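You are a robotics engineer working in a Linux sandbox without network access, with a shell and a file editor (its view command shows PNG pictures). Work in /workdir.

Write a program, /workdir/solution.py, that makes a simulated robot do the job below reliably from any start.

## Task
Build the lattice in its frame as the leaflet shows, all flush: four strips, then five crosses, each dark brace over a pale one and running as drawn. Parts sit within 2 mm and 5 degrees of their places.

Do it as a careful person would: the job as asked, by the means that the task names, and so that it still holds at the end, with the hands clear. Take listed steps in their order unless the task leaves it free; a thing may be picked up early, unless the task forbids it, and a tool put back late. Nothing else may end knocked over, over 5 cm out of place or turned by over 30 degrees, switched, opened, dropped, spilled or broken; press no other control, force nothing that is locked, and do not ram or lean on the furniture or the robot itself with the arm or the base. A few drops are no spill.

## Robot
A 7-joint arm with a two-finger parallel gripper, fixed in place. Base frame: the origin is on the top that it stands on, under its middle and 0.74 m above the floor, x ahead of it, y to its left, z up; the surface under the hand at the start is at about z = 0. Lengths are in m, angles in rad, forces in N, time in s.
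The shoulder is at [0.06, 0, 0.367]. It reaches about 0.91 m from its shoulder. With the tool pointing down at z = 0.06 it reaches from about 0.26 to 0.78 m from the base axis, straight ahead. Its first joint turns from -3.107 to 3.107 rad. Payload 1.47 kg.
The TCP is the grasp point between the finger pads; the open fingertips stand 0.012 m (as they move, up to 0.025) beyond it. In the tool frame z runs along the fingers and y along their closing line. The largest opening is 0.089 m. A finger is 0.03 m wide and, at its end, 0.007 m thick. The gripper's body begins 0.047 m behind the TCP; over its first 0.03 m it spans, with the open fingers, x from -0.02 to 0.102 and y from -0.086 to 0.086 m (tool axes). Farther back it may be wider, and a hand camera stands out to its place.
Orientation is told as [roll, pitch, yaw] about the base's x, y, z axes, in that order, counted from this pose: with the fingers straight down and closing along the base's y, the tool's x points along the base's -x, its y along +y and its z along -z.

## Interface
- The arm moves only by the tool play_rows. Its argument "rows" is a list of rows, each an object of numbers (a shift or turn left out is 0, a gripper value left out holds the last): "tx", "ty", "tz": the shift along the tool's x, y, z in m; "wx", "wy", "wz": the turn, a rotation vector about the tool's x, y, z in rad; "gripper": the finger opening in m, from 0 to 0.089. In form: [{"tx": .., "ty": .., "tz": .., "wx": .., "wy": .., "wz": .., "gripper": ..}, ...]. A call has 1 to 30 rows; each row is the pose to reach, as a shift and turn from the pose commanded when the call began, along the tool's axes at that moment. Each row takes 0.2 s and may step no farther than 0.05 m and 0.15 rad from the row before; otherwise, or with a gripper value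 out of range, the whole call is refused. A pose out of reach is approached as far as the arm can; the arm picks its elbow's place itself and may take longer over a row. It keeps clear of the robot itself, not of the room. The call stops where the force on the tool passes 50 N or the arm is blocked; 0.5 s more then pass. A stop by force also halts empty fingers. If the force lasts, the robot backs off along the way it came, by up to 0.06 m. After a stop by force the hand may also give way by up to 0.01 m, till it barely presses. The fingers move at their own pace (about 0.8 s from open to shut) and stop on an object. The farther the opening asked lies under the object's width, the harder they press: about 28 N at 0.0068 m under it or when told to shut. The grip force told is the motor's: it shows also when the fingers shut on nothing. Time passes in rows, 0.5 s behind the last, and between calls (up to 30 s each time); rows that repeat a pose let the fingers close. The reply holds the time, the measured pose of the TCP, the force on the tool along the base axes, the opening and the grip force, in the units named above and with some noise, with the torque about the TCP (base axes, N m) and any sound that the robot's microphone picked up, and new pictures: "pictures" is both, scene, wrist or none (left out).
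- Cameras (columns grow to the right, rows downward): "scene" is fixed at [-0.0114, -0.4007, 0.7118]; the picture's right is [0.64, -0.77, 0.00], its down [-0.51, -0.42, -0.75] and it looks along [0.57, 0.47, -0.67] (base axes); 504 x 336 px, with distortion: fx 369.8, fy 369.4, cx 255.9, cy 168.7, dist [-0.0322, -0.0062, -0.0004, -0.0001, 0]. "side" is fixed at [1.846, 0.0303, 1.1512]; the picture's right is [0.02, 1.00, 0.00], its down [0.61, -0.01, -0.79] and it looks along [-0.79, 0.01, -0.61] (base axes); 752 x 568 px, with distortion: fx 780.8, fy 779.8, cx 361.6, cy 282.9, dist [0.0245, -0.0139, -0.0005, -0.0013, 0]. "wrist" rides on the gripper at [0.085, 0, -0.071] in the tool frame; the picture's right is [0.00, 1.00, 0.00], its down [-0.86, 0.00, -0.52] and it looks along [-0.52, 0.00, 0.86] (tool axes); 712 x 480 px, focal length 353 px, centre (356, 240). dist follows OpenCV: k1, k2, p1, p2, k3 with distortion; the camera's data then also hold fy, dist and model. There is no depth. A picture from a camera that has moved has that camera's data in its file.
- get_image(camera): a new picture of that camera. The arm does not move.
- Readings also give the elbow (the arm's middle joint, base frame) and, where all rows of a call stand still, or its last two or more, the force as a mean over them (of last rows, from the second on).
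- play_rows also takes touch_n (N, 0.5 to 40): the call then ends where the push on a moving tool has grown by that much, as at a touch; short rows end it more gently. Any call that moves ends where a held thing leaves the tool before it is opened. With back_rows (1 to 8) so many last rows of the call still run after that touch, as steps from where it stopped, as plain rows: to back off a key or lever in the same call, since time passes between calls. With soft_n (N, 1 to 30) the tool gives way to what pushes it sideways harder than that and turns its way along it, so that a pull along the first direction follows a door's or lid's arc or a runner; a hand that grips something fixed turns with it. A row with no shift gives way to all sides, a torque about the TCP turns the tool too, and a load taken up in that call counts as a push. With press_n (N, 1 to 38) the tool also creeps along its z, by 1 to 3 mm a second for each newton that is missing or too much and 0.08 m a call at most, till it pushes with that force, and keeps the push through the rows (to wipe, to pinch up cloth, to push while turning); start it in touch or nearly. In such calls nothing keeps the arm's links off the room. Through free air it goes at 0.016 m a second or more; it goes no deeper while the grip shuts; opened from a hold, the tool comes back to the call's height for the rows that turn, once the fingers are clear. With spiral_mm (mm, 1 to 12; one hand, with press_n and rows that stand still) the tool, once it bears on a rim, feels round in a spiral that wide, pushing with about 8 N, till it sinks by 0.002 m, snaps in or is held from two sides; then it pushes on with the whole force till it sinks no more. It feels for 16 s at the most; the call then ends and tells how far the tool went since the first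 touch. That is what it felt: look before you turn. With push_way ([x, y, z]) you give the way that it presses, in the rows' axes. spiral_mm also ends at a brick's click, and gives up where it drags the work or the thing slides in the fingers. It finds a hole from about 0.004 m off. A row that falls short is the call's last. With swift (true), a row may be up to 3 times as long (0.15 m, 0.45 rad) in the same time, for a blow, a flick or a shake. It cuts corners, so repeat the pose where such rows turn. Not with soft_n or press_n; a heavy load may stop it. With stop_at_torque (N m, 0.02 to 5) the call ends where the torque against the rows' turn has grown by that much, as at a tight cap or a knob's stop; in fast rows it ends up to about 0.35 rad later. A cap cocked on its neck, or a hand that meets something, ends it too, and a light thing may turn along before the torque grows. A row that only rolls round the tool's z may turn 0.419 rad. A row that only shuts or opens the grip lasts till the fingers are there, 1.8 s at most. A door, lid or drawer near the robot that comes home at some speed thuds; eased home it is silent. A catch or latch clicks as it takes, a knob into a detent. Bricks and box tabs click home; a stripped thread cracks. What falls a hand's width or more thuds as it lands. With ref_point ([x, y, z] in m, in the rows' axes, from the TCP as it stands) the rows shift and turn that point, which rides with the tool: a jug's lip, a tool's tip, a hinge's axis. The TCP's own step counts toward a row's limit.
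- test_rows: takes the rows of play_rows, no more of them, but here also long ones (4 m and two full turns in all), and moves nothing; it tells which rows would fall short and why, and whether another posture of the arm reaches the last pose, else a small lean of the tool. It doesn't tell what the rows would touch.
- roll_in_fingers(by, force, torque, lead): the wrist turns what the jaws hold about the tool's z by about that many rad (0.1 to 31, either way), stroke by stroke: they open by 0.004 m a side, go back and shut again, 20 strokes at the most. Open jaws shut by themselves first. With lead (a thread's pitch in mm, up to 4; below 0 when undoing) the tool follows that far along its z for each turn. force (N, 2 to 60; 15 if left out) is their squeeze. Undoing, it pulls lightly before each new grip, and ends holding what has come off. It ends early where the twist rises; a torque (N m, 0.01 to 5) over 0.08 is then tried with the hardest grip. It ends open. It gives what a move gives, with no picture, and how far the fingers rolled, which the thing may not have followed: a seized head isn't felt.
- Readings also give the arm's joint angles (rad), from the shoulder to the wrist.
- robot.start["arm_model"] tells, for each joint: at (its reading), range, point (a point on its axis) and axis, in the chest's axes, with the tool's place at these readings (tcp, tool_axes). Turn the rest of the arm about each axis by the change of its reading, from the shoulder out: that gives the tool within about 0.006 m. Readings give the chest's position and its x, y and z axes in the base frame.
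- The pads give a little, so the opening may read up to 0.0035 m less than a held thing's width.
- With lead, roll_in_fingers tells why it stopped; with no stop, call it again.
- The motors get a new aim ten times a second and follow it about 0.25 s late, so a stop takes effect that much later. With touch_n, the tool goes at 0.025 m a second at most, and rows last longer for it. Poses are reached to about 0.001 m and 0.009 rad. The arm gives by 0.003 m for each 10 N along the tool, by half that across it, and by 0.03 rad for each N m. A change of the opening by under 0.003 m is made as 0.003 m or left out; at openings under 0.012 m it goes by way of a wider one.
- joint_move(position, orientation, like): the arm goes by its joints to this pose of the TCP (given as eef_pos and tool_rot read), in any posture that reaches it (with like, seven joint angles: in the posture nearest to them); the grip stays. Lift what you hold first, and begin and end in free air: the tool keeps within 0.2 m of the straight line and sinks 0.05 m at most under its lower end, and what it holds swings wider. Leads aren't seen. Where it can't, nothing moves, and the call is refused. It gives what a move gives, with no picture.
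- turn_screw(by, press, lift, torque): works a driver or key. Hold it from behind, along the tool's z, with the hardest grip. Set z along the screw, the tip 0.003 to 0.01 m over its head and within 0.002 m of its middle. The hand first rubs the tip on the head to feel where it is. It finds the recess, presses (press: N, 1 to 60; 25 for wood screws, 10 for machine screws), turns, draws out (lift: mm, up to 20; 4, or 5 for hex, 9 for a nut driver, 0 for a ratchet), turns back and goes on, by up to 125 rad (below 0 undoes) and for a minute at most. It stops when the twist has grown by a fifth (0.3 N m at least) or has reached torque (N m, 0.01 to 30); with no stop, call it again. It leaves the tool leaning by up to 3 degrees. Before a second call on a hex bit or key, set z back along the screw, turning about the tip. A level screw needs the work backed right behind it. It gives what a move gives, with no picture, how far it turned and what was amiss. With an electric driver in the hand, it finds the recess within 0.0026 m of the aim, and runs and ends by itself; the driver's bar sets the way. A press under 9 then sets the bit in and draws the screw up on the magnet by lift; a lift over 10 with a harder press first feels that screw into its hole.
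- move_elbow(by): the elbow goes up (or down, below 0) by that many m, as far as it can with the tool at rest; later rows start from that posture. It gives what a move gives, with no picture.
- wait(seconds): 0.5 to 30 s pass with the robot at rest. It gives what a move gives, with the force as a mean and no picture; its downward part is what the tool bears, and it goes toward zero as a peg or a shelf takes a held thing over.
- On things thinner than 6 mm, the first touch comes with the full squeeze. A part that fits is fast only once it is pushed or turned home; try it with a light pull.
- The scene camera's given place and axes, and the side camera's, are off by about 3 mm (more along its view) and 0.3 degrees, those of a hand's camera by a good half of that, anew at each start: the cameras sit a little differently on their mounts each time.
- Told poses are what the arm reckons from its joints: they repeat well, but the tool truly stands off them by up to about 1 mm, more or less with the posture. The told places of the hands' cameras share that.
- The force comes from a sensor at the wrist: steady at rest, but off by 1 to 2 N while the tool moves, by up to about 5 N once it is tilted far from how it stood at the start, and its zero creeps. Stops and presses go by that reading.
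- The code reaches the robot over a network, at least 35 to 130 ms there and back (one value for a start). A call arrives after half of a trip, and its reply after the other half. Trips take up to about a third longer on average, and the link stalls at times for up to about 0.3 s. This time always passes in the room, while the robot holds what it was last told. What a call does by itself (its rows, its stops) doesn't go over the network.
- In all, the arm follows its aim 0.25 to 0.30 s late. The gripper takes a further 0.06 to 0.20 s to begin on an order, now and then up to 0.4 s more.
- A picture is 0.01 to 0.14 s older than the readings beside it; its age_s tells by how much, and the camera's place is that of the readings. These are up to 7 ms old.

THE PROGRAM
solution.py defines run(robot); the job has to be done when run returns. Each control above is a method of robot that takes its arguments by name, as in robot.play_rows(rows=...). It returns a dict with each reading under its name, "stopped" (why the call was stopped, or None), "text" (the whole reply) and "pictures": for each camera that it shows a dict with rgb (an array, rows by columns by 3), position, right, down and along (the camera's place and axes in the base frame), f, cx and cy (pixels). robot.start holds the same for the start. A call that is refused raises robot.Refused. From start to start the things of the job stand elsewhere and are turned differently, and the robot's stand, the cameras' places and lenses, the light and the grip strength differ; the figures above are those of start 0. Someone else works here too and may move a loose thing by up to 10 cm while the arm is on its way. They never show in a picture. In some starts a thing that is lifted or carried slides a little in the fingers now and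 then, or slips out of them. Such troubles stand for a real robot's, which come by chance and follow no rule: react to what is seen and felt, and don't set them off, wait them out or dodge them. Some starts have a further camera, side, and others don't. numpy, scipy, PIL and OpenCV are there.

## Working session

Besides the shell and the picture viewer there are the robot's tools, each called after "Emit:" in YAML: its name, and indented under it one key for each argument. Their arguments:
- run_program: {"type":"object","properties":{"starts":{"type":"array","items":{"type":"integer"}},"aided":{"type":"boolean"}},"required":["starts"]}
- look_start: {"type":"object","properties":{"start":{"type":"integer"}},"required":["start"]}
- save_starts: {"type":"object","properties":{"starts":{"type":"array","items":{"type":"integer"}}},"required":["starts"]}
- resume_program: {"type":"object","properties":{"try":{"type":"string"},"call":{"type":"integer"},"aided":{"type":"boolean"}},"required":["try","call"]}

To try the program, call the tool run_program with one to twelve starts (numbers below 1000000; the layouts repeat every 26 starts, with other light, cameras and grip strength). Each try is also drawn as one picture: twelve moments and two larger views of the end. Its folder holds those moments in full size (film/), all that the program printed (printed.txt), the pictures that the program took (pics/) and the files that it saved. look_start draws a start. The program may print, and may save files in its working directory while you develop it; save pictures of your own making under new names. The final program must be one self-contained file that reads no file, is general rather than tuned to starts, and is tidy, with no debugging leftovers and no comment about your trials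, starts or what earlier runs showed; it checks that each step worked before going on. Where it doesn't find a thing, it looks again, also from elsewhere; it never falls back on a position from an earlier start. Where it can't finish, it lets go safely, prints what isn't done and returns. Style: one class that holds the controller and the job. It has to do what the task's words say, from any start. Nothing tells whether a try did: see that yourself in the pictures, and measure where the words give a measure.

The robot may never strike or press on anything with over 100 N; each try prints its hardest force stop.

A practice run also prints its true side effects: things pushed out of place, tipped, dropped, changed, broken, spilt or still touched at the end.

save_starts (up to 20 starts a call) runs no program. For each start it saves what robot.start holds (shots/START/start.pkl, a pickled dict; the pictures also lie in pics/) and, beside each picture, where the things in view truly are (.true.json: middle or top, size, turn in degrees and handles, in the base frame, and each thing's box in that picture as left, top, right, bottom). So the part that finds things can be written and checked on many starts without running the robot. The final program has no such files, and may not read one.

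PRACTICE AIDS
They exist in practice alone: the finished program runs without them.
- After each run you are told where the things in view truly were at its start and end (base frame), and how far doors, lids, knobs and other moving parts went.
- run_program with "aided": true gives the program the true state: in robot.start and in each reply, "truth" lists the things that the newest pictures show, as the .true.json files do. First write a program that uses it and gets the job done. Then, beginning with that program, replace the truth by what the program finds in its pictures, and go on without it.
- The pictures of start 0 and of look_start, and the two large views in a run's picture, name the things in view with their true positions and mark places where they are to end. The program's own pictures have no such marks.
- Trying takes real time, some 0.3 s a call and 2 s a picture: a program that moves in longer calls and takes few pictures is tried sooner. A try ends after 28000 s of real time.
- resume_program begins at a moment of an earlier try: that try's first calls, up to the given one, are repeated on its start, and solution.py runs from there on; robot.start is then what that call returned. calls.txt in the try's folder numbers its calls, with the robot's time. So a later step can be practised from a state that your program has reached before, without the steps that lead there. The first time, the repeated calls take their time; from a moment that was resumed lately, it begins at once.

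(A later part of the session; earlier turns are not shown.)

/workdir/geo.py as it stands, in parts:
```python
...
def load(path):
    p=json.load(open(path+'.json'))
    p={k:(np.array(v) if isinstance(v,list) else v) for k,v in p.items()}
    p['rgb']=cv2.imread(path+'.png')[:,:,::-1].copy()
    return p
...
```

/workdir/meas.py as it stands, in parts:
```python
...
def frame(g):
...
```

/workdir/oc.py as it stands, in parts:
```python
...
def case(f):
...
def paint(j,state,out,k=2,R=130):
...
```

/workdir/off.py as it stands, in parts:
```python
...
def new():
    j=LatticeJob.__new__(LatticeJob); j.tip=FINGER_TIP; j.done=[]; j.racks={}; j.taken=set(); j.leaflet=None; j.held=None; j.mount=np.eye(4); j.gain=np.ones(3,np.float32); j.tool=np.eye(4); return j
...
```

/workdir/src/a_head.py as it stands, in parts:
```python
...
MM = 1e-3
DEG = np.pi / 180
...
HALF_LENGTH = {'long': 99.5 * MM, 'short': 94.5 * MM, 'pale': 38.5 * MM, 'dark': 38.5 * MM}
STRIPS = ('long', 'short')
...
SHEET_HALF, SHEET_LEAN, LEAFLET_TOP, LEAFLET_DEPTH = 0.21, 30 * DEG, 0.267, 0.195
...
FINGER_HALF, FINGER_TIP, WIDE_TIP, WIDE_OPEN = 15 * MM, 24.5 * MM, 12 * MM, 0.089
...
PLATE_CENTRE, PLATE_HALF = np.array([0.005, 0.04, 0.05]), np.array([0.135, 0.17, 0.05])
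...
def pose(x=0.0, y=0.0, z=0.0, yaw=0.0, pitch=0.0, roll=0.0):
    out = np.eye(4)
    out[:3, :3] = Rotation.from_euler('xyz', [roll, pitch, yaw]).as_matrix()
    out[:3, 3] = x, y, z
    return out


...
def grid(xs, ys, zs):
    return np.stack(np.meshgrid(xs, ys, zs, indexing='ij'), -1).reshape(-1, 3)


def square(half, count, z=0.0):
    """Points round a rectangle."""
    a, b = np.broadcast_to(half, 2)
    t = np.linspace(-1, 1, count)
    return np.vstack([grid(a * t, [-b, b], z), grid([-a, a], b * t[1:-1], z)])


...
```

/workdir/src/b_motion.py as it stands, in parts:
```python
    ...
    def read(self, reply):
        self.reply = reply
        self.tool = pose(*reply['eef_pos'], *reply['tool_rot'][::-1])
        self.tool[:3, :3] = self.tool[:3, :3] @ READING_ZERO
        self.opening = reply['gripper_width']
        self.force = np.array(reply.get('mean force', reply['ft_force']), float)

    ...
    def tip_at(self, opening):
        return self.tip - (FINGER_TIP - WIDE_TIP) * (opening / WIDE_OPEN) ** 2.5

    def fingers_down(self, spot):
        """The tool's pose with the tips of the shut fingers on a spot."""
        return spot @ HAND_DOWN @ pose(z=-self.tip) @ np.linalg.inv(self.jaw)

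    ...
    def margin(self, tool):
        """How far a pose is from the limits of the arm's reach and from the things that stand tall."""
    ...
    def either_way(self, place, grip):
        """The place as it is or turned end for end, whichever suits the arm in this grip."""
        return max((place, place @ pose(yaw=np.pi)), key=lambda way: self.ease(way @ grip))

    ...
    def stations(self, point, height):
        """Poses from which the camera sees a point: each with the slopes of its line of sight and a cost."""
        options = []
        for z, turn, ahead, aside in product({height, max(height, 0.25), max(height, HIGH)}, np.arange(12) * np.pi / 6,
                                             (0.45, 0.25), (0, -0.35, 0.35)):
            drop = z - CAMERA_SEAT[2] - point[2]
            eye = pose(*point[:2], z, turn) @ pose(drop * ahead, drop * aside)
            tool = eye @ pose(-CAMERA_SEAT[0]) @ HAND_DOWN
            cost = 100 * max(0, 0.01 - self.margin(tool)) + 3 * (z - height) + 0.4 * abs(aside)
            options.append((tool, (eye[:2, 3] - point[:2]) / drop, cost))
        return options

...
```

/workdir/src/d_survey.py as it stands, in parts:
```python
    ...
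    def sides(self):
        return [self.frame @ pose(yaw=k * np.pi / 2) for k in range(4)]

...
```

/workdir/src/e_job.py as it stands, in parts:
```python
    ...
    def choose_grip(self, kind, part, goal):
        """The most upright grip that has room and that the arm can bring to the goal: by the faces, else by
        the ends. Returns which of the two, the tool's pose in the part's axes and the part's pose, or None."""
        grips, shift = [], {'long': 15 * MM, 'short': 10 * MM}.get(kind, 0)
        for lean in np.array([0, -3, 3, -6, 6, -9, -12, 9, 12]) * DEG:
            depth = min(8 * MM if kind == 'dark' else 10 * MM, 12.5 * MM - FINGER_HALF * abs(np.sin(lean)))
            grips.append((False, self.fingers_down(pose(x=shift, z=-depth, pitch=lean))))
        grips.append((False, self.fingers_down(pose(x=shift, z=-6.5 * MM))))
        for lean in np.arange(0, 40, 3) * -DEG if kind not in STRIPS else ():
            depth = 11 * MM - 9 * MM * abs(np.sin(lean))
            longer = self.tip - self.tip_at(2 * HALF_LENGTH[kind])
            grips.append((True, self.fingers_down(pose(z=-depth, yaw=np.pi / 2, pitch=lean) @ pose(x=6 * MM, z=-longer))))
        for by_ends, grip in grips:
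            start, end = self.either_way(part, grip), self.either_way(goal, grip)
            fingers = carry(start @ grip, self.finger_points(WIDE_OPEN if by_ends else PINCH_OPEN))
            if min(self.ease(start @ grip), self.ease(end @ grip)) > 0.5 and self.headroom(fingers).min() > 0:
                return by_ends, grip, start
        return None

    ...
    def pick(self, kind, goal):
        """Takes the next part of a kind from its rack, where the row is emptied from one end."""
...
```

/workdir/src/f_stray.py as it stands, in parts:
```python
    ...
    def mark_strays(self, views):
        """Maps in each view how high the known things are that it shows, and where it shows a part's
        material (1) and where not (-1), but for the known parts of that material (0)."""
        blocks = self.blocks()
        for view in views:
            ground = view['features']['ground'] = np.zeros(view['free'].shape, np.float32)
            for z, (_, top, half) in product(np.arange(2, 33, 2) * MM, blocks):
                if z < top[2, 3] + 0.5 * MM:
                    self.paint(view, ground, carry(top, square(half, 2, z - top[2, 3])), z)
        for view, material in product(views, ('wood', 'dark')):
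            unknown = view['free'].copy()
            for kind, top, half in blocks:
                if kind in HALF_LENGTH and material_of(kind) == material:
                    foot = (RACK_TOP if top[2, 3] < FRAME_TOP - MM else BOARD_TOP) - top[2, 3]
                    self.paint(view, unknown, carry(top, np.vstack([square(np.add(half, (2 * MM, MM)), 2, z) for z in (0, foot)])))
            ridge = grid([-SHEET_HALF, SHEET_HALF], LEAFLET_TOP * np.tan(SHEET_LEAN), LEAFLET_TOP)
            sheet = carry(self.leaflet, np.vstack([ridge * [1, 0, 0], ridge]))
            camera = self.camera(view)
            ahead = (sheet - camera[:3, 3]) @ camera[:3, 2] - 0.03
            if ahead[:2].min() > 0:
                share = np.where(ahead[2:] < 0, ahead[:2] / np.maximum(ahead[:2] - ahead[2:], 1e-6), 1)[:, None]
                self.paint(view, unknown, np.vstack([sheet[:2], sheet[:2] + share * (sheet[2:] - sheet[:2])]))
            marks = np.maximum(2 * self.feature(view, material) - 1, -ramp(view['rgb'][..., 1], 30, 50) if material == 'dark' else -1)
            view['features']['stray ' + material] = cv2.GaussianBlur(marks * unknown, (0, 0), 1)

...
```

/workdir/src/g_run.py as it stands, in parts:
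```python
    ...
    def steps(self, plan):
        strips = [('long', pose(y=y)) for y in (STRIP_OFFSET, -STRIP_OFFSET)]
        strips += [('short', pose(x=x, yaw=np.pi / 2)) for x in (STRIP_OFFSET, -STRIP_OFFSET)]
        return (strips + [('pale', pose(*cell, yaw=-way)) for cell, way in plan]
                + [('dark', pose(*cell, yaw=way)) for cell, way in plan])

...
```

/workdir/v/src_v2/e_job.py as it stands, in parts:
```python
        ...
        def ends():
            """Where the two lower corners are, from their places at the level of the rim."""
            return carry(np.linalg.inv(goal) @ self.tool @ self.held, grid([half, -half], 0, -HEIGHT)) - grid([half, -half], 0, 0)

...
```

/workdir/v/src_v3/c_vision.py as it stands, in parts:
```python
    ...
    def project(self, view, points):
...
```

Emit:
run_program:
  starts: [22,25,12,16,20,15]
  aided: true

```text
start 22: the program ran to its end; ended at 797 s after 413 calls; force stops 0; side effects: none; picture: runs/025_start22/film.png
truly, at the start (base frame, m): long lattice strip middle [0.312, -0.514, 0.018], turned -165.0 degrees; long lattice strip middle [0.321, -0.547, 0.018], turned -165.0 degrees; short lattice strip middle [0.33, -0.58, 0.018], turned -165.0 degrees; short lattice strip middle [0.339, -0.613, 0.018], turned -165.0 degrees; pale brace middle [0.425, -0.1, 0.018], turned -153.0 degrees; pale brace middle [0.409, -0.07, 0.018], turned -153.0 degrees; pale brace middle [0.394, -0.04, 0.018], turned -153.0 degrees; pale brace middle [0.378, -0.01, 0.018], turned -153.0 degrees; pale brace middle [0.362, 0.021, 0.018], turned -153.0 degrees; dark brace middle [0.327, -0.151, 0.018], turned -153.0 degrees; dark brace middle [0.311, -0.12, 0.018], turned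 -153.0 degrees; dark brace middle [0.296, -0.09, 0.018], turned -153.0 degrees; dark brace middle [0.28, -0.06, 0.018], turned -153.0 degrees; dark brace middle [0.265, -0.03, 0.018], turned -153.0 degrees; leaflet middle [0.091, -0.408, 0.133], turned 90.0 degrees; brace rack middle [0.345, -0.065, 0.007], turned 117.0 degrees
truly, at the end (base frame, m): long lattice strip middle [0.344, -0.33, 0.022], turned 90.0 degrees; long lattice strip middle [0.406, -0.33, 0.022], turned 90.0 degrees; short lattice strip middle [0.375, -0.299, 0.022], turned -180.0 degrees; short lattice strip middle [0.375, -0.361, 0.022], turned -180.0 degrees; pale brace middle [0.437, -0.392, 0.022], turned 135.0 degrees; pale brace middle [0.314, -0.392, 0.022], turned 45.0 degrees; pale brace middle [0.375, -0.33, 0.022], turned 45.0 degrees; pale brace middle [0.437, -0.268, 0.022], turned -135.0 degrees; pale brace middle [0.314, -0.268, 0.022], turned 135.0 degrees; dark brace middle [0.437, -0.392, 0.022], turned 45.0 degrees; dark brace middle [0.313, -0.392, 0.022], turned 135.0 degrees; dark brace middle [0.375, -0.33, 0.022], turned 135.0 degrees; dark brace middle [0.437, -0.268, 0.022], turned 135.0 degrees; dark brace middle [0.314, -0.268, 0.022], turned 45.0 degrees; brace rack middle [0.345, -0.065, 0.007], turned 117.0 degrees; leaflet middle [0.091, -0.408, 0.133], turned 90.0 degrees
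The lattice is built.

start 25: the program ran to its end; ended at 1721 s after 803 calls; force stops 0; side effects: none; picture: runs/025_start25/film.png
truly, at the start (base frame, m): long lattice strip middle [0.492, -0.328, 0.018], turned -125.0 degrees; long lattice strip middle [0.52, -0.347, 0.018], turned -125.0 degrees; short lattice strip middle [0.548, -0.367, 0.018], turned -125.0 degrees; short lattice strip middle [0.576, -0.386, 0.018], turned -125.0 degrees; pale brace middle [0.344, 0.135, 0.018], turned -128.0 degrees; pale brace middle [0.318, 0.156, 0.018], turned -128.0 degrees; pale brace middle [0.291, 0.177, 0.018], turned -128.0 degrees; pale brace middle [0.264, 0.198, 0.018], turned -128.0 degrees; pale brace middle [0.237, 0.219, 0.018], turned -128.0 degrees; dark brace middle [0.277, 0.049, 0.018], turned -128.0 degrees; dark brace middle [0.25, 0.07, 0.018], turned -128.0 degrees; dark brace middle [0.223, 0.091, 0.018], turned -128.0 degrees; dark brace middle [0.196, 0.112, 0.018], turned -128.0 degrees; dark brace middle [0.17, 0.133, 0.018], turned -128.0 degrees; brace rack middle [0.257, 0.134, 0.007], turned 142.0 degrees
truly, at the end (base frame, m): long lattice strip middle [0.335, -0.131, 0.022], turned -45.0 degrees; long lattice strip middle [0.379, -0.088, 0.022], turned -45.0 degrees; short lattice strip middle [0.335, -0.088, 0.022], turned 45.0 degrees; short lattice strip middle [0.379, -0.132, 0.022], turned 45.0 degrees; pale brace middle [0.445, -0.11, 0.022], turned -180.0 degrees; pale brace middle [0.357, -0.197, 0.022], turned 90.0 degrees; pale brace middle [0.357, -0.11, 0.022], turned 90.0 degrees; pale brace middle [0.357, -0.022, 0.022], turned 90.0 degrees; pale brace middle [0.27, -0.11, 0.022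], turned -180.0 degrees; dark brace middle [0.445, -0.11, 0.022], turned 90.0 degrees; dark brace middle [0.357, -0.197, 0.022], turned -180.0 degrees; dark brace middle [0.356, -0.11, 0.022], turned 0.0 degrees; dark brace middle [0.357, -0.022, 0.022], turned 0.0 degrees; dark brace middle [0.168, 0.134, 0.018], turned -128.0 degrees; leaflet middle [0.194, -0.381, 0.133], turned 142.0 degrees; brace rack middle [0.255, 0.135, 0.007], turned 142.0 degrees
Trouble with a long strip: practice drop.
Trouble with a long strip: practice drop.
Trouble with a short strip: practice drop.
Trouble with a pale brace: practice drop.
Trouble with a dark brace: practice drop.
Trouble with a dark brace: the fingers cannot get at it.
Stopped: it was not found. Not done: dark brace.

start 12: the program ran to its end; ended at 1817 s after 884 calls; force stops 0; side effects: none; picture: runs/025_start12/film.png
truly, at the start (base frame, m): long lattice strip middle [0.337, -0.006, 0.018], turned 166.0 degrees; long lattice strip middle [0.329, -0.039, 0.018], turned 166.0 degrees; short lattice strip middle [0.321, -0.072, 0.018], turned 166.0 degrees; short lattice strip middle [0.313, -0.105, 0.018], turned 166.0 degrees; pale brace middle [0.696, 0.114, 0.018], turned 128.0 degrees; pale brace middle [0.723, 0.135, 0.018], turned 128.0 degrees; pale brace middle [0.749, 0.157, 0.018], turned 128.0 degrees; pale brace middle [0.776, 0.178, 0.018], turned 128.0 degrees; pale brace middle [0.803, 0.199, 0.018], turned 128.0 degrees; dark brace middle [0.628, 0.201, 0.018], turned 128.0 degrees; dark brace middle [0.654, 0.222, 0.018], turned 128.0 degrees; dark brace middle [0.681, 0.243, 0.018], turned 128.0 degrees; dark brace middle [0.708, 0.264, 0.018], turned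 128.0 degrees; dark brace middle [0.734, 0.285, 0.018], turned 128.0 degrees; strip rack middle [0.325, -0.056, 0.007], turned 76.0 degrees
truly, at the end (base frame, m): long lattice strip middle [0.47, 0.124, 0.022], turned 45.0 degrees; long lattice strip middle [0.514, 0.081, 0.022], turned 45.0 degrees; short lattice strip middle [0.513, 0.125, 0.022], turned 135.0 degrees; short lattice strip middle [0.47, 0.081, 0.022], turned 135.0 degrees; pale brace middle [0.492, 0.014, 0.022], turned -90.0 degrees; pale brace middle [0.404, 0.102, 0.022], turned -180.0 degrees; pale brace middle [0.491, 0.102, 0.022], turned -180.0 degrees; pale brace middle [0.579, 0.103, 0.022], turned -180.0 degrees; pale brace middle [0.492, 0.19, 0.022], turned 90.0 degrees; dark brace middle [0.491, 0.014, 0.022], turned 0.0 degrees; dark brace middle [0.404, 0.103, 0.022], turned -90.0 degrees; dark brace middle [0.491, 0.102, 0.022], turned -90.0 degrees; dark brace middle [0.579, 0.102, 0.022], turned -90.0 degrees; dark brace middle [0.492, 0.19, 0.022], turned 0.0 degrees; strip rack middle [0.325, -0.056, 0.007], turned 76.0 degrees; brace rack middle [0.716, 0.199, 0.007], turned 39.0 degrees
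Trouble with a long strip: practice drop.
Trouble with a long strip: practice drop.
Trouble with a short strip: practice drop.
Trouble with a short strip: practice drop.
Trouble with a pale brace: practice drop.
Trouble with a pale brace: practice drop.
Trouble with a pale brace: practice drop.
Trouble with a pale brace: practice drop.
Trouble with a dark brace: practice drop.
Trouble with a dark brace: it slipped out of the fingers.
The lattice is built.

start 16: the program ran to its end; ended at 1141 s after 575 calls; force stops 0; side effects: none; picture: runs/025_start16/film.png
truly, at the start (base frame, m): long lattice strip middle [0.336, -0.098, 0.018], turned 128.0 degrees; long lattice strip middle [0.309, -0.119, 0.018], turned 128.0 degrees; short lattice strip middle [0.282, -0.14, 0.018], turned 128.0 degrees; short lattice strip middle [0.256, -0.161, 0.018], turned 128.0 degrees; pale brace middle [0.7, 0.259, 0.018], turned 164.0 degrees; pale brace middle [0.709, 0.292, 0.018], turned 164.0 degrees; pale brace middle [0.719, 0.325, 0.018], turned 164.0 degrees; pale brace middle [0.728, 0.357, 0.018], turned 164.0 degrees; pale brace middle [0.738, 0.39, 0.018], turned 164.0 degrees; dark brace middle [0.594, 0.29, 0.018], turned 164.0 degrees; dark brace middle [0.604, 0.323, 0.018], turned 164.0 degrees; dark brace middle [0.613, 0.356, 0.018], turned 164.0 degrees; dark brace middle [0.623, 0.388, 0.018], turned 164.0 degrees; dark brace middle [0.632, 0.421, 0.018], turned 164.0 degrees; strip rack middle [0.296, -0.129, 0.007], turned 38.0 degrees; brace rack middle [0.666, 0.34, 0.007], turned 74.0 degrees
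truly, at the end (base frame, m): long lattice strip middle [0.47, 0.125, 0.022], turned -135.0 degrees; long lattice strip middle [0.513, 0.081, 0.022], turned -135.0 degrees; short lattice strip middle [0.513, 0.124, 0.022], turned 135.0 degrees; short lattice strip middle [0.47, 0.08, 0.022], turned 135.0 degrees; pale brace middle [0.492, 0.015, 0.022], turned -90.0 degrees; pale brace middle [0.403, 0.102, 0.022], turned 180.0 degrees; pale brace middle [0.491, 0.102, 0.022], turned -180.0 degrees; pale brace middle [0.579, 0.103, 0.022], turned -180.0 degrees; pale brace middle [0.491, 0.19, 0.022], turned 90.0 degrees; dark brace middle [0.492, 0.015, 0.022], turned 179.0 degrees; dark brace middle [0.404, 0.103, 0.022], turned -90.0 degrees; dark brace middle [0.491, 0.103, 0.022], turned -90.0 degrees; dark brace middle [0.579, 0.103, 0.022], turned -90.0 degrees; dark brace middle [0.491, 0.19, 0.022], turned -180.0 degrees; strip rack middle [0.296, -0.129, 0.007], turned 38.0 degrees; leaflet middle [0.295, 0.352, 0.133], turned 50.0 degrees
Trouble with a long strip: practice drop.
Trouble with a pale brace: practice drop.
Trouble with a dark brace: practice drop.
Trouble with a dark brace: practice drop.
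The lattice is built.

start 20: the program ran to its end; ended at 1128 s after 581 calls; force stops 0; side effects: none; picture: runs/025_start20/film.png
truly, at the start (base frame, m): long lattice strip middle [0.652, -0.039, 0.018], turned -141.0 degrees; long lattice strip middle [0.673, -0.065, 0.018], turned -141.0 degrees; short lattice strip middle [0.695, -0.091, 0.018], turned -141.0 degrees; short lattice strip middle [0.717, -0.117, 0.018], turned -141.0 degrees; pale brace middle [0.362, 0.213, 0.018], turned -135.0 degrees; pale brace middle [0.338, 0.236, 0.018], turned -135.0 degrees; pale brace middle [0.314, 0.26, 0.018], turned -135.0 degrees; pale brace middle [0.29, 0.284, 0.018], turned -135.0 degrees; pale brace middle [0.266, 0.308, 0.018], turned -135.0 degrees; dark brace middle [0.284, 0.135, 0.018], turned -135.0 degrees; dark brace middle [0.26, 0.159, 0.018], turned -135.0 degrees; dark brace middle [0.236, 0.183, 0.018], turned -135.0 degrees; dark brace middle [0.212, 0.206, 0.018], turned -135.0 degrees; dark brace middle [0.188, 0.23, 0.018], turned -135.0 degrees; brace rack middle [0.275, 0.221, 0.007], turned 135.0 degrees; strip rack middle [0.684, -0.078, 0.007], turned 129.0 degrees
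truly, at the end (base frame, m): long lattice strip middle [0.477, 0.01, 0.022], turned 135.0 degrees; long lattice strip middle [0.521, 0.054, 0.022], turned 135.0 degrees; short lattice strip middle [0.477, 0.054, 0.022], turned -135.0 degrees; short lattice strip middle [0.52, 0.01, 0.022], turned -135.0 degrees; pale brace middle [0.586, 0.032, 0.022], turned 180.0 degrees; pale brace middle [0.498, -0.056, 0.022], turned 90.0 degrees; pale brace middle [0.499, 0.032, 0.022], turned 90.0 degrees; pale brace middle [0.499, 0.12, 0.022], turned -90.0 degrees; pale brace middle [0.411, 0.032, 0.022], turned -180.0 degrees; dark brace middle [0.586, 0.032, 0.022], turned -90.0 degrees; dark brace middle [0.498, -0.056, 0.022], turned -180.0 degrees; dark brace middle [0.498, 0.031, 0.022], turned 180.0 degrees; dark brace middle [0.499, 0.12, 0.022], turned 179.0 degrees; dark brace middle [0.411, 0.032, 0.022], turned -90.0 degrees; strip rack middle [0.684, -0.078, 0.007], turned 130.0 degrees; leaflet middle [0.345, -0.263, 0.133], turned 140.0 degrees
Trouble with a long strip: practice drop.
Trouble with a pale brace: practice drop.
Trouble with a pale brace: practice drop.
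Trouble with a dark brace: practice drop.
The lattice is built.

start 15: the program ran to its end; ended at 1258 s after 622 calls; force stops 0; side effects: none; picture: runs/025_start15/film.png
truly, at the start (base frame, m): long lattice strip middle [0.709, -0.056, 0.018], turned -158.0 degrees; long lattice strip middle [0.721, -0.088, 0.018], turned -158.0 degrees; short lattice strip middle [0.734, -0.12, 0.018], turned -158.0 degrees; short lattice strip middle [0.747, -0.151, 0.018], turned -158.0 degrees; pale brace middle [0.39, 0.241, 0.018], turned -148.0 degrees; pale brace middle [0.372, 0.27, 0.018], turned -148.0 degrees; pale brace middle [0.354, 0.298, 0.018], turned -148.0 degrees; pale brace middle [0.336, 0.327, 0.018], turned -148.0 degrees; pale brace middle [0.318, 0.356, 0.018], turned -148.0 degrees; dark brace middle [0.296, 0.183, 0.018], turned -148.0 degrees; dark brace middle [0.278, 0.212, 0.018], turned -148.0 degrees; dark brace middle [0.26, 0.241, 0.018], turned -148.0 degrees; dark brace middle [0.242, 0.27, 0.018], turned -148.0 degrees; dark brace middle [0.225, 0.299, 0.018], turned -148.0 degrees; leaflet middle [0.355, -0.216, 0.133], turned 130.0 degrees
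truly, at the end (base frame, m): long lattice strip middle [0.477, 0.01, 0.022], turned 135.0 degrees; long lattice strip middle [0.521, 0.054, 0.022], turned 135.0 degrees; short lattice strip middle [0.477, 0.054, 0.022], turned -135.0 degrees; short lattice strip middle [0.521, 0.01, 0.022], turned -135.0 degrees; pale brace middle [0.586, 0.032, 0.022], turned 180.0 degrees; pale brace middle [0.499, -0.056, 0.022], turned 90.0 degrees; pale brace middle [0.499, 0.031, 0.022], turned -90.0 degrees; pale brace middle [0.499, 0.119, 0.022], turned -90.0 degrees; pale brace middle [0.411, 0.032, 0.022], turned -180.0 degrees; dark brace middle [0.587, 0.032, 0.022], turned -90.0 degrees; dark brace middle [0.499, -0.056, 0.022], turned 180.0 degrees; dark brace middle [0.499, 0.032, 0.022], turned -180.0 degrees; dark brace middle [0.499, 0.119, 0.022], turned -180.0 degrees; dark brace middle [0.411, 0.032, 0.022], turned 90.0 degrees; leaflet middle [0.355, -0.216, 0.133], turned 130.0 degrees; brace rack middle [0.307, 0.269, 0.007], turned 122.0 degrees
Trouble with a long strip: practice drop.
Trouble with a short strip: practice drop.
Trouble with a pale brace: practice drop.
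Trouble with a pale brace: practice drop.
Trouble with a dark brace: it slipped out of the fingers.
Trouble with a dark brace: practice drop.
Trouble with a dark brace: practice drop.
The lattice is built.
```

```bash
cd /workdir; grep -n "GRASP dark" runs/025_start25/log.txt; awk '/cannot get at it/{f=1} f' runs/025_start25/log.txt | grep -v "force on the tool" | cut -c1-170 | head -40; grep -h "in sight" runs/025*/log.txt | awk '{print $3,$4,$5}' | sort | awk '{a[$1]=a[$1]" "$2$3} END{for(k in a) print k, substr(a[k],1,260)}'; grep -h "UNTANGLE\|foot at" runs/025*/log.txt | sed 's/.*\] *//' | tr '\n' ';'
```

```text
281:[527 1100s] GRASP dark faces lean 6 q7 -0.6 margin 0.013
310:[589 1243s] GRASP dark faces lean 0 q7 0.9 margin 0.096
327:[616 1292s] GRASP dark faces lean 12 q7 -0.4 margin 0.020
343:[641 1339s] GRASP dark ends lean 24 q7 -2.4 margin 0.008
356:[666 1397s] GRASP dark ends lean 30 q7 -2.3 margin 0.002
Trouble with a dark brace: the fingers cannot get at it.
[695 1464s] stop None [-0.3 -1.1 -1. ] [355.  -22.7 100.2] ['out of reach, approached as far as the arm can']
[705 1486s] stop None [-0.3 -0.8 -1.1] [197.  222.2 200. ] ['out of reach, approached as far as the arm can']
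rack braces 0.91 [0.25 0.14] -219.0
[707 1489s]    truly [168. 134.  18.] -128.0 0 [0.008, 0.028]
   stray dark [167.87 134.76  17.29] [-0.09  0.38 51.83] scores [2.01 1.65 1.63 1.92] share 0.57 before -1.98
   stray dark [165.43 132.41  20.25] [16.11  0.95 52.59] scores [11.19 10.59 11.36 10.68] share 0.97 before -2.30
[716 1508s] stop None [-0.2 -0.9 -1. ] [ 355.4 -109.5  359.9] ['out of reach, approached as far as the arm can']
rack braces 0.89 [0.25 0.14] -219.8
[729 1543s]    truly [168. 134.  18.] -128.0 0 [0.008, 0.028]
   stray dark [166.89 133.45  17.47] [-0.14 -0.22 51.12] scores [2.29 1.89 1.9  2.22] share 0.58 before -2.05
[736 1556s] stop None [-0.3 -1.2 -1. ] [ 264.3 -151.2  360.2] ['out of reach, approached as far as the arm can']
   stray dark [165.54 132.09  19.21] [11.36  0.9  52.37] scores [11.38 11.39 11.14 11.1 ] share 0.98 before -1.99
rack braces 0.9 [0.25 0.14] -220.5
[751 1597s]    truly [168. 134.  18.] -128.0 0 [0.008, 0.028]
   stray dark [167.12 133.41  17.13] [ 0.    1.12 52.35] scores [2.42 2.   2.1  2.31] share 0.59 before -1.71
   stray dark [165.65 132.04  19.95] [14.16 -0.13 51.86] scores [11.49 11.25 11.2  11.45] share 0.96 before -1.98
[760 1615s] stop None [-0.4 -1.3 -0.8] [ 355.5 -109.7  360.3] ['out of reach, approached as far as the arm can']
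rack braces 0.9 [0.25 0.14] -219.0
[773 1651s]    truly [168. 134.  18.] -128.0 0 [0.008, 0.028]
   stray dark [167.58 134.    17.05] [-0.11 -0.37 51.98] scores [2.21 2.17 1.86 1.71] share 0.58 before -1.67
[780 1665s] stop None [-0.5 -1.4 -0.7] [ 264.1 -151.3  360.3] ['out of reach, approached as far as the arm can']
   stray dark [165.48 131.74  19.8 ] [13.4   0.82 52.19] scores [11.41 11.39 11.14 11.12] share 0.98 before -1.95
rack braces 0.9 [0.25 0.14] -219.8
[795 1705s]    truly [168. 134.  18.] -128.0 0 [0.008, 0.028]
   stray dark [167.4  133.66  17.28] [ 0.01  0.58 51.2 ] scores [2.22 2.16 1.8  1.74] share 0.58 before -1.74
   stray dark [165.73 133.07  18.82] [11.86 -0.24 51.87] scores [11.49 10.78 11.15 10.65] share 0.97 before -2.13
Stopped: it was not found. Not done: dark brace.
dark  [0.750.97] [0.770.79] [0.860.77] [0.860.87] [0.920.97] [0.930.95] [0.960.93] [0.970.98] [0.980.91] [0.990.98] [0.991. [0.991. [1.0.98] [1.1.] [1.1.] [1.1.] [1.1.] [1.1.] [1.1.] [1.1.] [1.1.] [1.1.] [1.1.] [1.1.] [1.1.]
short  [1.1.] [1.1.] [1.1.] [1.1.] [1.1.] [1.1.] [1.1.] [1.1.] [1.1.] [1.1.]
long  [1.1.] [1.1.] [1.1.] [1.1.] [1.1.] [1.1.] [1.1.] [1.1.] [1.1.] [1.1.]
pale  [1.1.] [1.1.] [1.1.] [1.1.] [1.1.] [1.1.] [1.1.] [1.1.] [1.1.] [1.1.] [1.1.] [1.1.] [1.1.] [1.1.] [1.1.] [1.1.] [1.1.] [1.1.] [1.1.] [1.1.] [1.1.] [1.1.] [1.1.] [1.1.] [1.1.]
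foot at 5.9;foot at 5.9;foot at 6.2;foot at 5.7;foot at 5.9;foot at 6.4;foot at 6.1;foot at 6.1;foot at 5.6;foot at 5.9;foot at 6.3;foot at 6.0;foot at 7.0;foot at 7.0;foot at 7.3;foot at 7.0;foot at 7.2;
```

View /workdir/runs/025_start25/film.png

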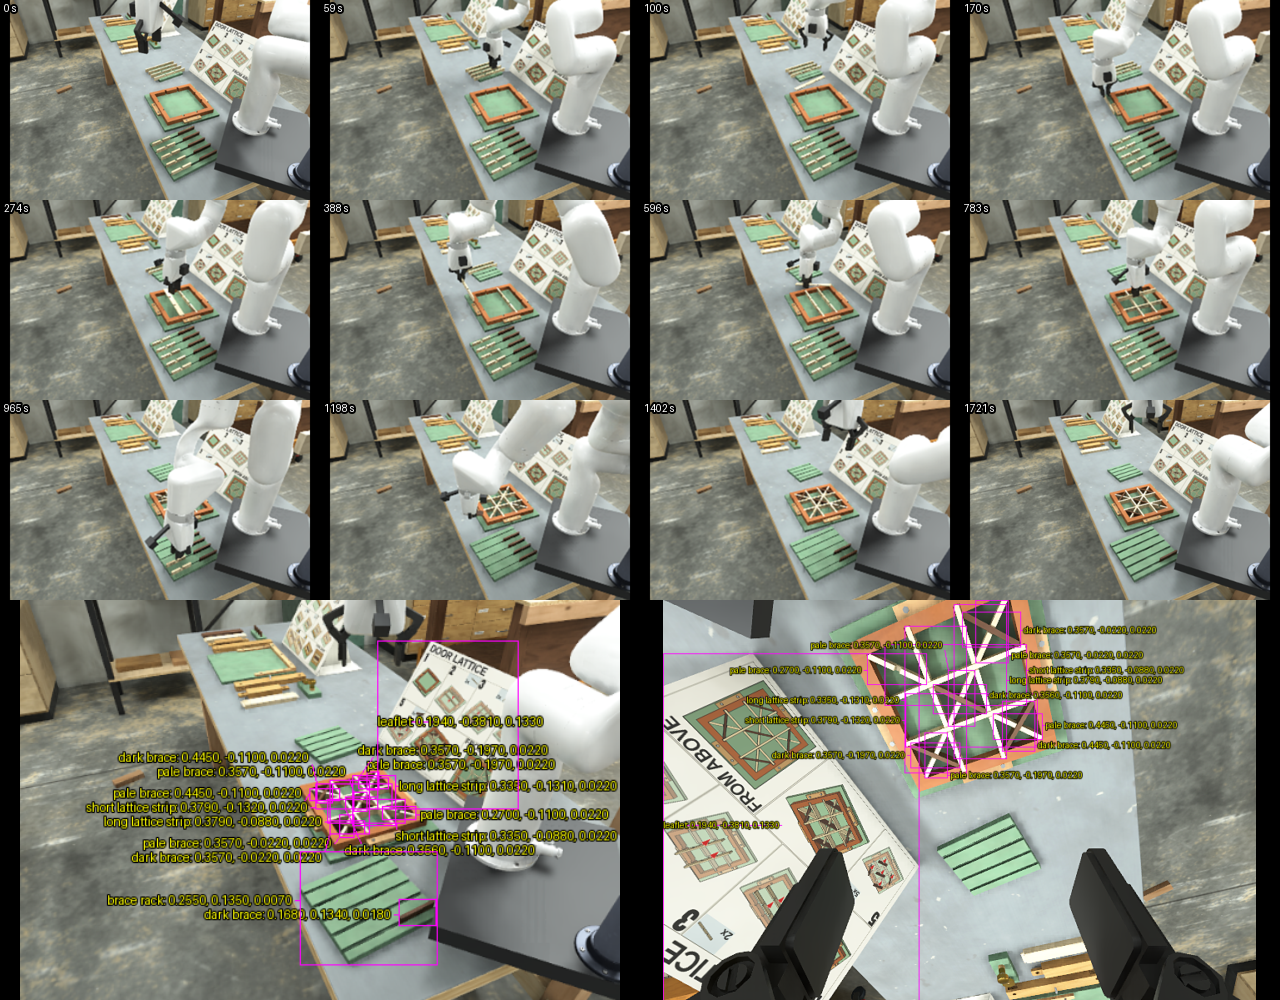

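```bash
cd /workdir && python3 oc.py runs/025_start25/case707.pkl && python3 - <<'E'
from oc import *
j=case('runs/025_start25/case707.pkl')
ims=[np.clip(v['rgb'][:,:,::-1],0,255).astype(np.uint8).copy() for v in j.views]
for im,v in zip(ims,j.views):
    print(v['tool'][:3,3])
    q=j.project(v,np.array([[.168,.134,.028]]))[0]; cv2.circle(im,tuple(np.int32(q)),40,(0,0,255),1)
    for z in (0,.1):
        P=np.array([[.14,y,z] for y in np.linspace(-.13,.21,18)])
        for q in j.project(v,P): cv2.circle(im,tuple(np.int32(q)),2,(255,0,255),-1)
cv2.imwrite('v/a.png',np.vstack([np.hstack(ims[:2]),np.hstack(ims[2:])]))
import pickle
print({s:pickle.load(open(f'shots/{s}/start.pkl','rb'))['chest position'][2] for s in range(26) if os.path.exists(f'shots/{s}/start.pkl')})
E
```

```text
   stray dark [168.03 135.01  17.38] [ 0.16  0.2  51.74] scores [2.02 1.69 1.68 2.02] share 0.57 before -26.80
runs/025_start25/case707.pkl 0.6s False [(array([168., 134.,  18.]), -128.0, 0, [0.008, 0.028])]
[0.07 0.2  0.25]
[0.18 0.23 0.2 ]
[0.2  0.22 0.2 ]
[0.27 0.08 0.25]
{0: 0.3672, 1: 0.3669, 2: 0.367, 3: 0.367, 4: 0.3671, 6: 0.3671, 7: 0.367, 8: 0.367, 9: 0.367, 10: 0.3671, 11: 0.3669, 12: 0.367, 13: 0.3673, 14: 0.367, 15: 0.3671, 16: 0.367, 17: 0.367, 18: 0.367, 20: 0.3671, 21: 0.3671, 22: 0.3669, 23: 0.367, 24: 0.3669, 25: 0.367}
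```

View /workdir/v/a.png

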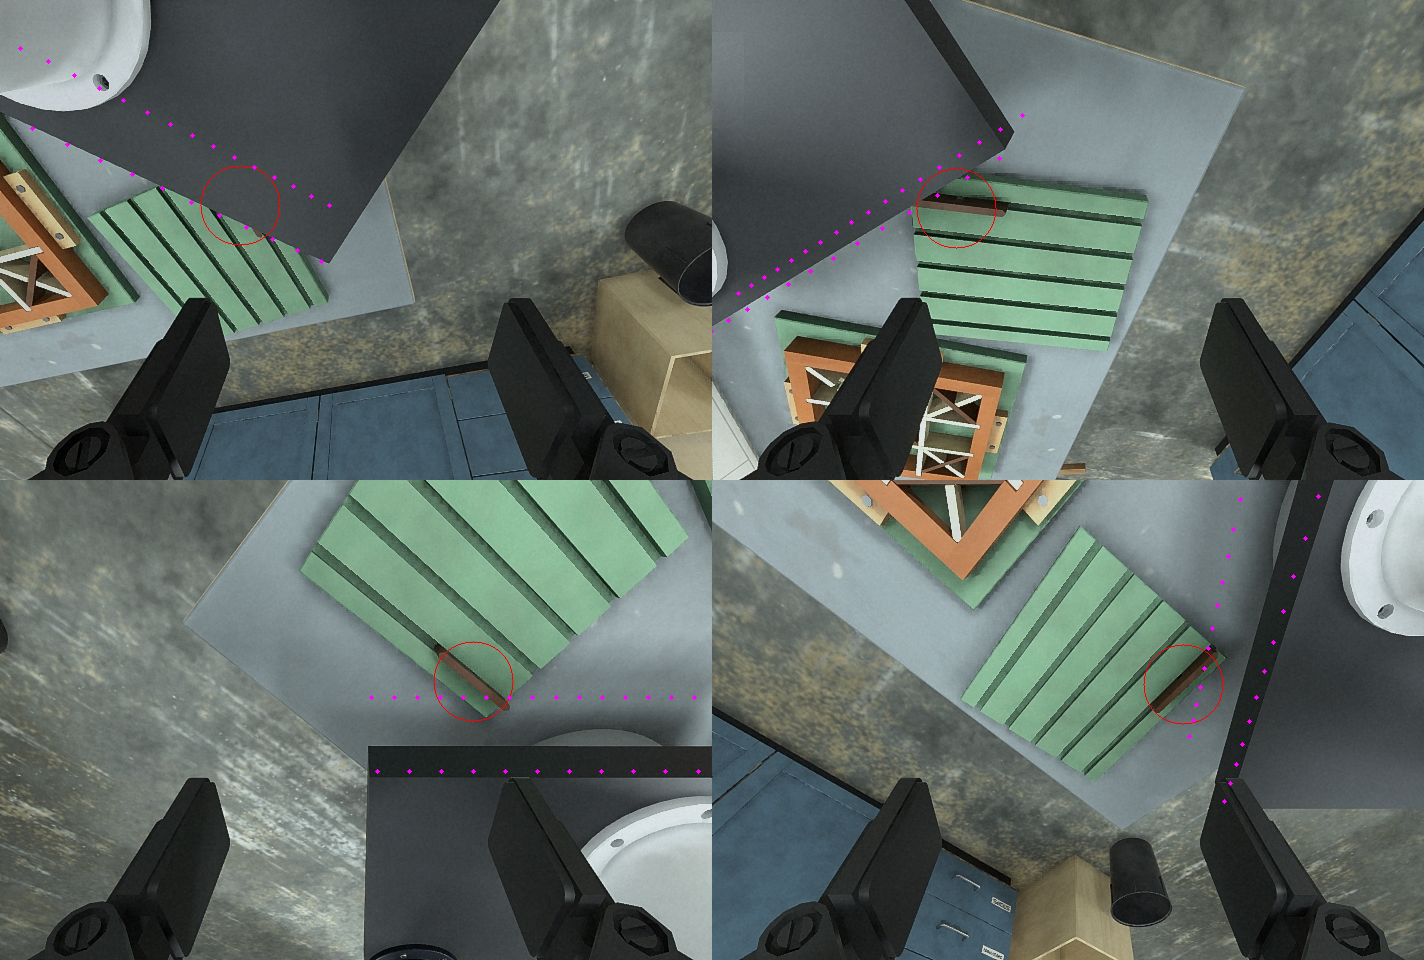

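```bash
cd /workdir && python3 - <<'E'
s=open('src/e_job.py').read()
a=s.index("        grips, shift = [], {'long'"); b=s.index("            start, end = self.either_way(part, grip)")
s=s[:a]+'''        shift, most = {'long': (15 * MM, 12), 'short': (10 * MM, 12)}.get(kind, (0, 36))
        grips = [(12.2 * DEG, False, self.fingers_down(pose(x=shift, z=-6.5 * MM)))]
        for lean in np.arange(-most, most + 1, 3) * DEG:
            depth = min(8 * MM if kind == 'dark' else 10 * MM, 12.5 * MM - FINGER_HALF * abs(np.sin(lean)))
            grips.append((abs(lean), False, self.fingers_down(pose(x=shift, z=-depth, pitch=lean))))
        for lean in np.arange(0, 40, 3) * DEG if kind not in STRIPS else ():
            spot = pose(z=9 * MM * np.sin(lean) - 11 * MM, yaw=np.pi / 2, pitch=-lean)
            longer = self.tip - self.tip_at(2 * HALF_LENGTH[kind])
            grips.append((lean + 12.5 * DEG, True, self.fingers_down(spot @ pose(x=6 * MM, z=-longer))))
        for _, by_ends, grip in sorted(grips, key=lambda grip: grip[0]):
'''+s[b:]
s=s.replace('''        """The most upright grip that has room and that the arm can bring to the goal: by the faces, else by
        the ends. Returns which of the two, the tool's pose in the part's axes and the part's pose, or None."""''','''        """The most upright grip that has room and that the arm can bring to the goal, by the faces rather than
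        the ends. Returns whether it is by the ends, the tool's pose in the part's axes and the part's pose; or None."""''')
open('src/e_job.py','w').write(s)

s=open('src/f_stray.py').read()
s=s.replace("""            ridge = grid([-SHEET_HALF, SHEET_HALF], LEAFLET_TOP""","""            self.paint(view, unknown, PLATE_CENTRE + square(PLATE_HALF[:2], 9, PLATE_HALF[2]))
            ridge = grid([-SHEET_HALF, SHEET_HALF], LEAFLET_TOP""")
open('src/f_stray.py','w').write(s)
s=open('src/b_motion.py').read()
s=s.replace("""            cost = 100 * max(0, 0.01 - self.margin(tool)) + 3 * (z - height) + 0.4 * abs(aside)
            options.append((tool, (eye[:2, 3] - point[:2]) / drop, cost))
""","""            slopes = (eye[:2, 3] - point[:2]) / drop
            hidden = (abs(point[:2] + slopes * 2 * PLATE_HALF[2] - PLATE_CENTRE[:2]) < PLATE_HALF[:2] + 0.02).all()
            options.append((tool, slopes, 100 * max(0, 0.01 - self.margin(tool)) + 3 * (z - height) + 0.4 * abs(aside) + hidden))
""")
open('src/b_motion.py','w').write(s)
E
cat > og.py <<'E'
from off import *
import pickle
R=pickle.load(open('v/layouts.pkl','rb'))
plan=[(np.array([x,y,0])*.062,w*DEG) for (x,y),w in zip(((-1,-1),(-1,1),(0,0),(1,-1),(1,1)),(-45,45,45,45,-45))]
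for s,L in R.items():
    if L is None: continue
    j=new(); j.jaw=np.eye(4); j.__dict__.update(L); out=[]
    if j.leaflet is not None: j.frame=max(j.sides(),key=lambda t:t[:3,0]@j.leaflet[:3,0])
    def grasp(kind,part,goal):
        c=j.choose_grip(kind,part,goal)
        out.append('NONE' if c is None else '%s%.0f'%('e' if c[0] else '',np.degrees(np.arccos(min(1,-c[1][2,2])))))
    j.grasp=grasp
    for st in j.steps(plan): j.pick(st[0],j.frame@st[1]); j.done.append(st)
    print(s,' '.join(out[:4]),'|',' '.join(out[4:9]),'|',' '.join(out[9:]))
E
python3 og.py; python3 oc.py runs/025_start25/case707.pkl; sed -n 343,372p runs/025_start25/log.txt | cut -c1-150 | grep -v "^\[[0-9]* [0-9]*s\]    \["
```

```text
0 0 0 0 0 | 0 0 0 e12 e21 | 0 0 0 e9 e15
1 0 0 0 0 | 0 0 9 21 e30 | 0 0 0 0 6
2 0 0 0 0 | 0 0 0 15 e18 | 0 0 0 0 e9
3 0 0 0 0 | 0 0 0 e6 e12 | 0 0 0 e12 e21
4 0 0 0 3 | 0 0 0 0 0 | 0 0 0 0 0
6 0 0 0 0 | 0 0 0 12 e15 | 0 0 0 0 e9
7 0 0 0 0 | 0 0 9 21 e30 | 0 0 0 0 6
8 0 0 0 3 | 0 0 0 0 3 | 0 0 0 0 0
9 0 0 0 0 | 0 0 0 0 0 | 0 0 0 0 0
10 0 0 0 0 | 0 0 12 e15 e27 | 0 0 0 6 e12
11 0 0 0 0 | 0 0 0 0 0 | 0 0 0 0 0
12 0 0 0 0 | 0 0 3 24 e21 | 0 0 0 0 e9
13 0 0 9 12 | 0 0 3 18 e21 | 0 0 0 0 15
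14 0 0 3 6 | 0 0 0 12 e15 | 0 0 0 0 e6
15 0 0 0 3 | 0 0 0 0 0 | 0 0 0 0 0
16 0 0 0 0 | 0 3 12 18 33 | 0 0 0 0 3
17 0 0 0 0 | 0 0 0 0 e6 | 0 0 0 0 e6
18 0 0 3 6 | 0 0 0 0 21 | 0 0 0 0 0
20 0 0 0 0 | 0 0 0 0 0 | 0 0 0 0 0
21 0 0 0 NONE | 0 0 0 0 0 | 0 0 0 0 0
22 0 0 0 0 | 0 0 0 0 0 | 0 0 0 6 9
23 0 0 0 0 | 0 0 0 15 e18 | 0 0 0 0 6
24 0 0 0 0 | 0 0 0 0 0 | 0 0 0 0 0
25 0 0 0 0 | 0 0 0 0 3 | 6 12 15 e30 NONE
   stray dark [165.91 132.69  17.65] [ 3.99  1.28 51.55] scores [8.29 8.27 7.77 7.82] share 0.94 before -28.65
runs/025_start25/case707.pkl 0.6s True [(array([168., 134.,  18.]), -128.0, 0, [0.008, 0.028])]
[641 1339s] GRASP dark ends lean 24 q7 -2.4 margin 0.008
[644 1346s] part dark score 1.25 share 1.00 fit [ 0.99  0.4  -0.08 -1.24] grow -0.17
[647 1353s] grip 0.0768 21.2 err [ 0.5   0.28 -0.34 -0.25  5.13 -4.69]
[654 1371s] frame share 0.92 [-0.46  0.19 -0.17  2.35 -1.47 -0.42]
[654 1371s]    TRUE [-1.02 -1.29 -0.12] 0 [0.087, 0.107]
[654 1371s] held share 0.91 [-0.   -0.57  0.26 -0.2  -0.54 -0.85] grow 0.02 w 0.0768
[656 1374s]    settled 0 [-0.32 -0.27] [ 0.08 -0.11 -0.04]
[665 1395s]   touch 0.1 F [-3.83  1.4  17.41]
[666 1397s] GRASP dark ends lean 30 q7 -2.3 margin 0.002
[670 1408s] part dark score 1.30 share 1.00 fit [ 1.46  0.19 -0.09 -3.15] grow -0.07
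[673 1414s] grip 0.0768 20.9 err [ 0.75  0.53 -0.92  0.82  5.4   0.03]
[679 1430s] frame share 0.86 [-0.44  0.58  0.54  1.18 -0.35 -0.56]
[679 1430s]    TRUE [-0.53 -1.11  0.29] 0 [0.088, 0.108]
[679 1430s] held share 0.85 [ 0.72 -0.81 -0.55 -0.51 -0.63 -0.89] grow 0.06 w 0.0768
[681 1434s]    settled 0 [-0.08  0.06] [-0.14  0.04  0.18]
[692 1458s]   touch -0.4 F [-3.36 -0.04 14.84]
Trouble with a dark brace: the fingers cannot get at it.
[695 1464s] stop None [-0.3 -1.1 -1. ] [355.  -22.7 100.2] ['out of reach, approached as far as the arm can']
```

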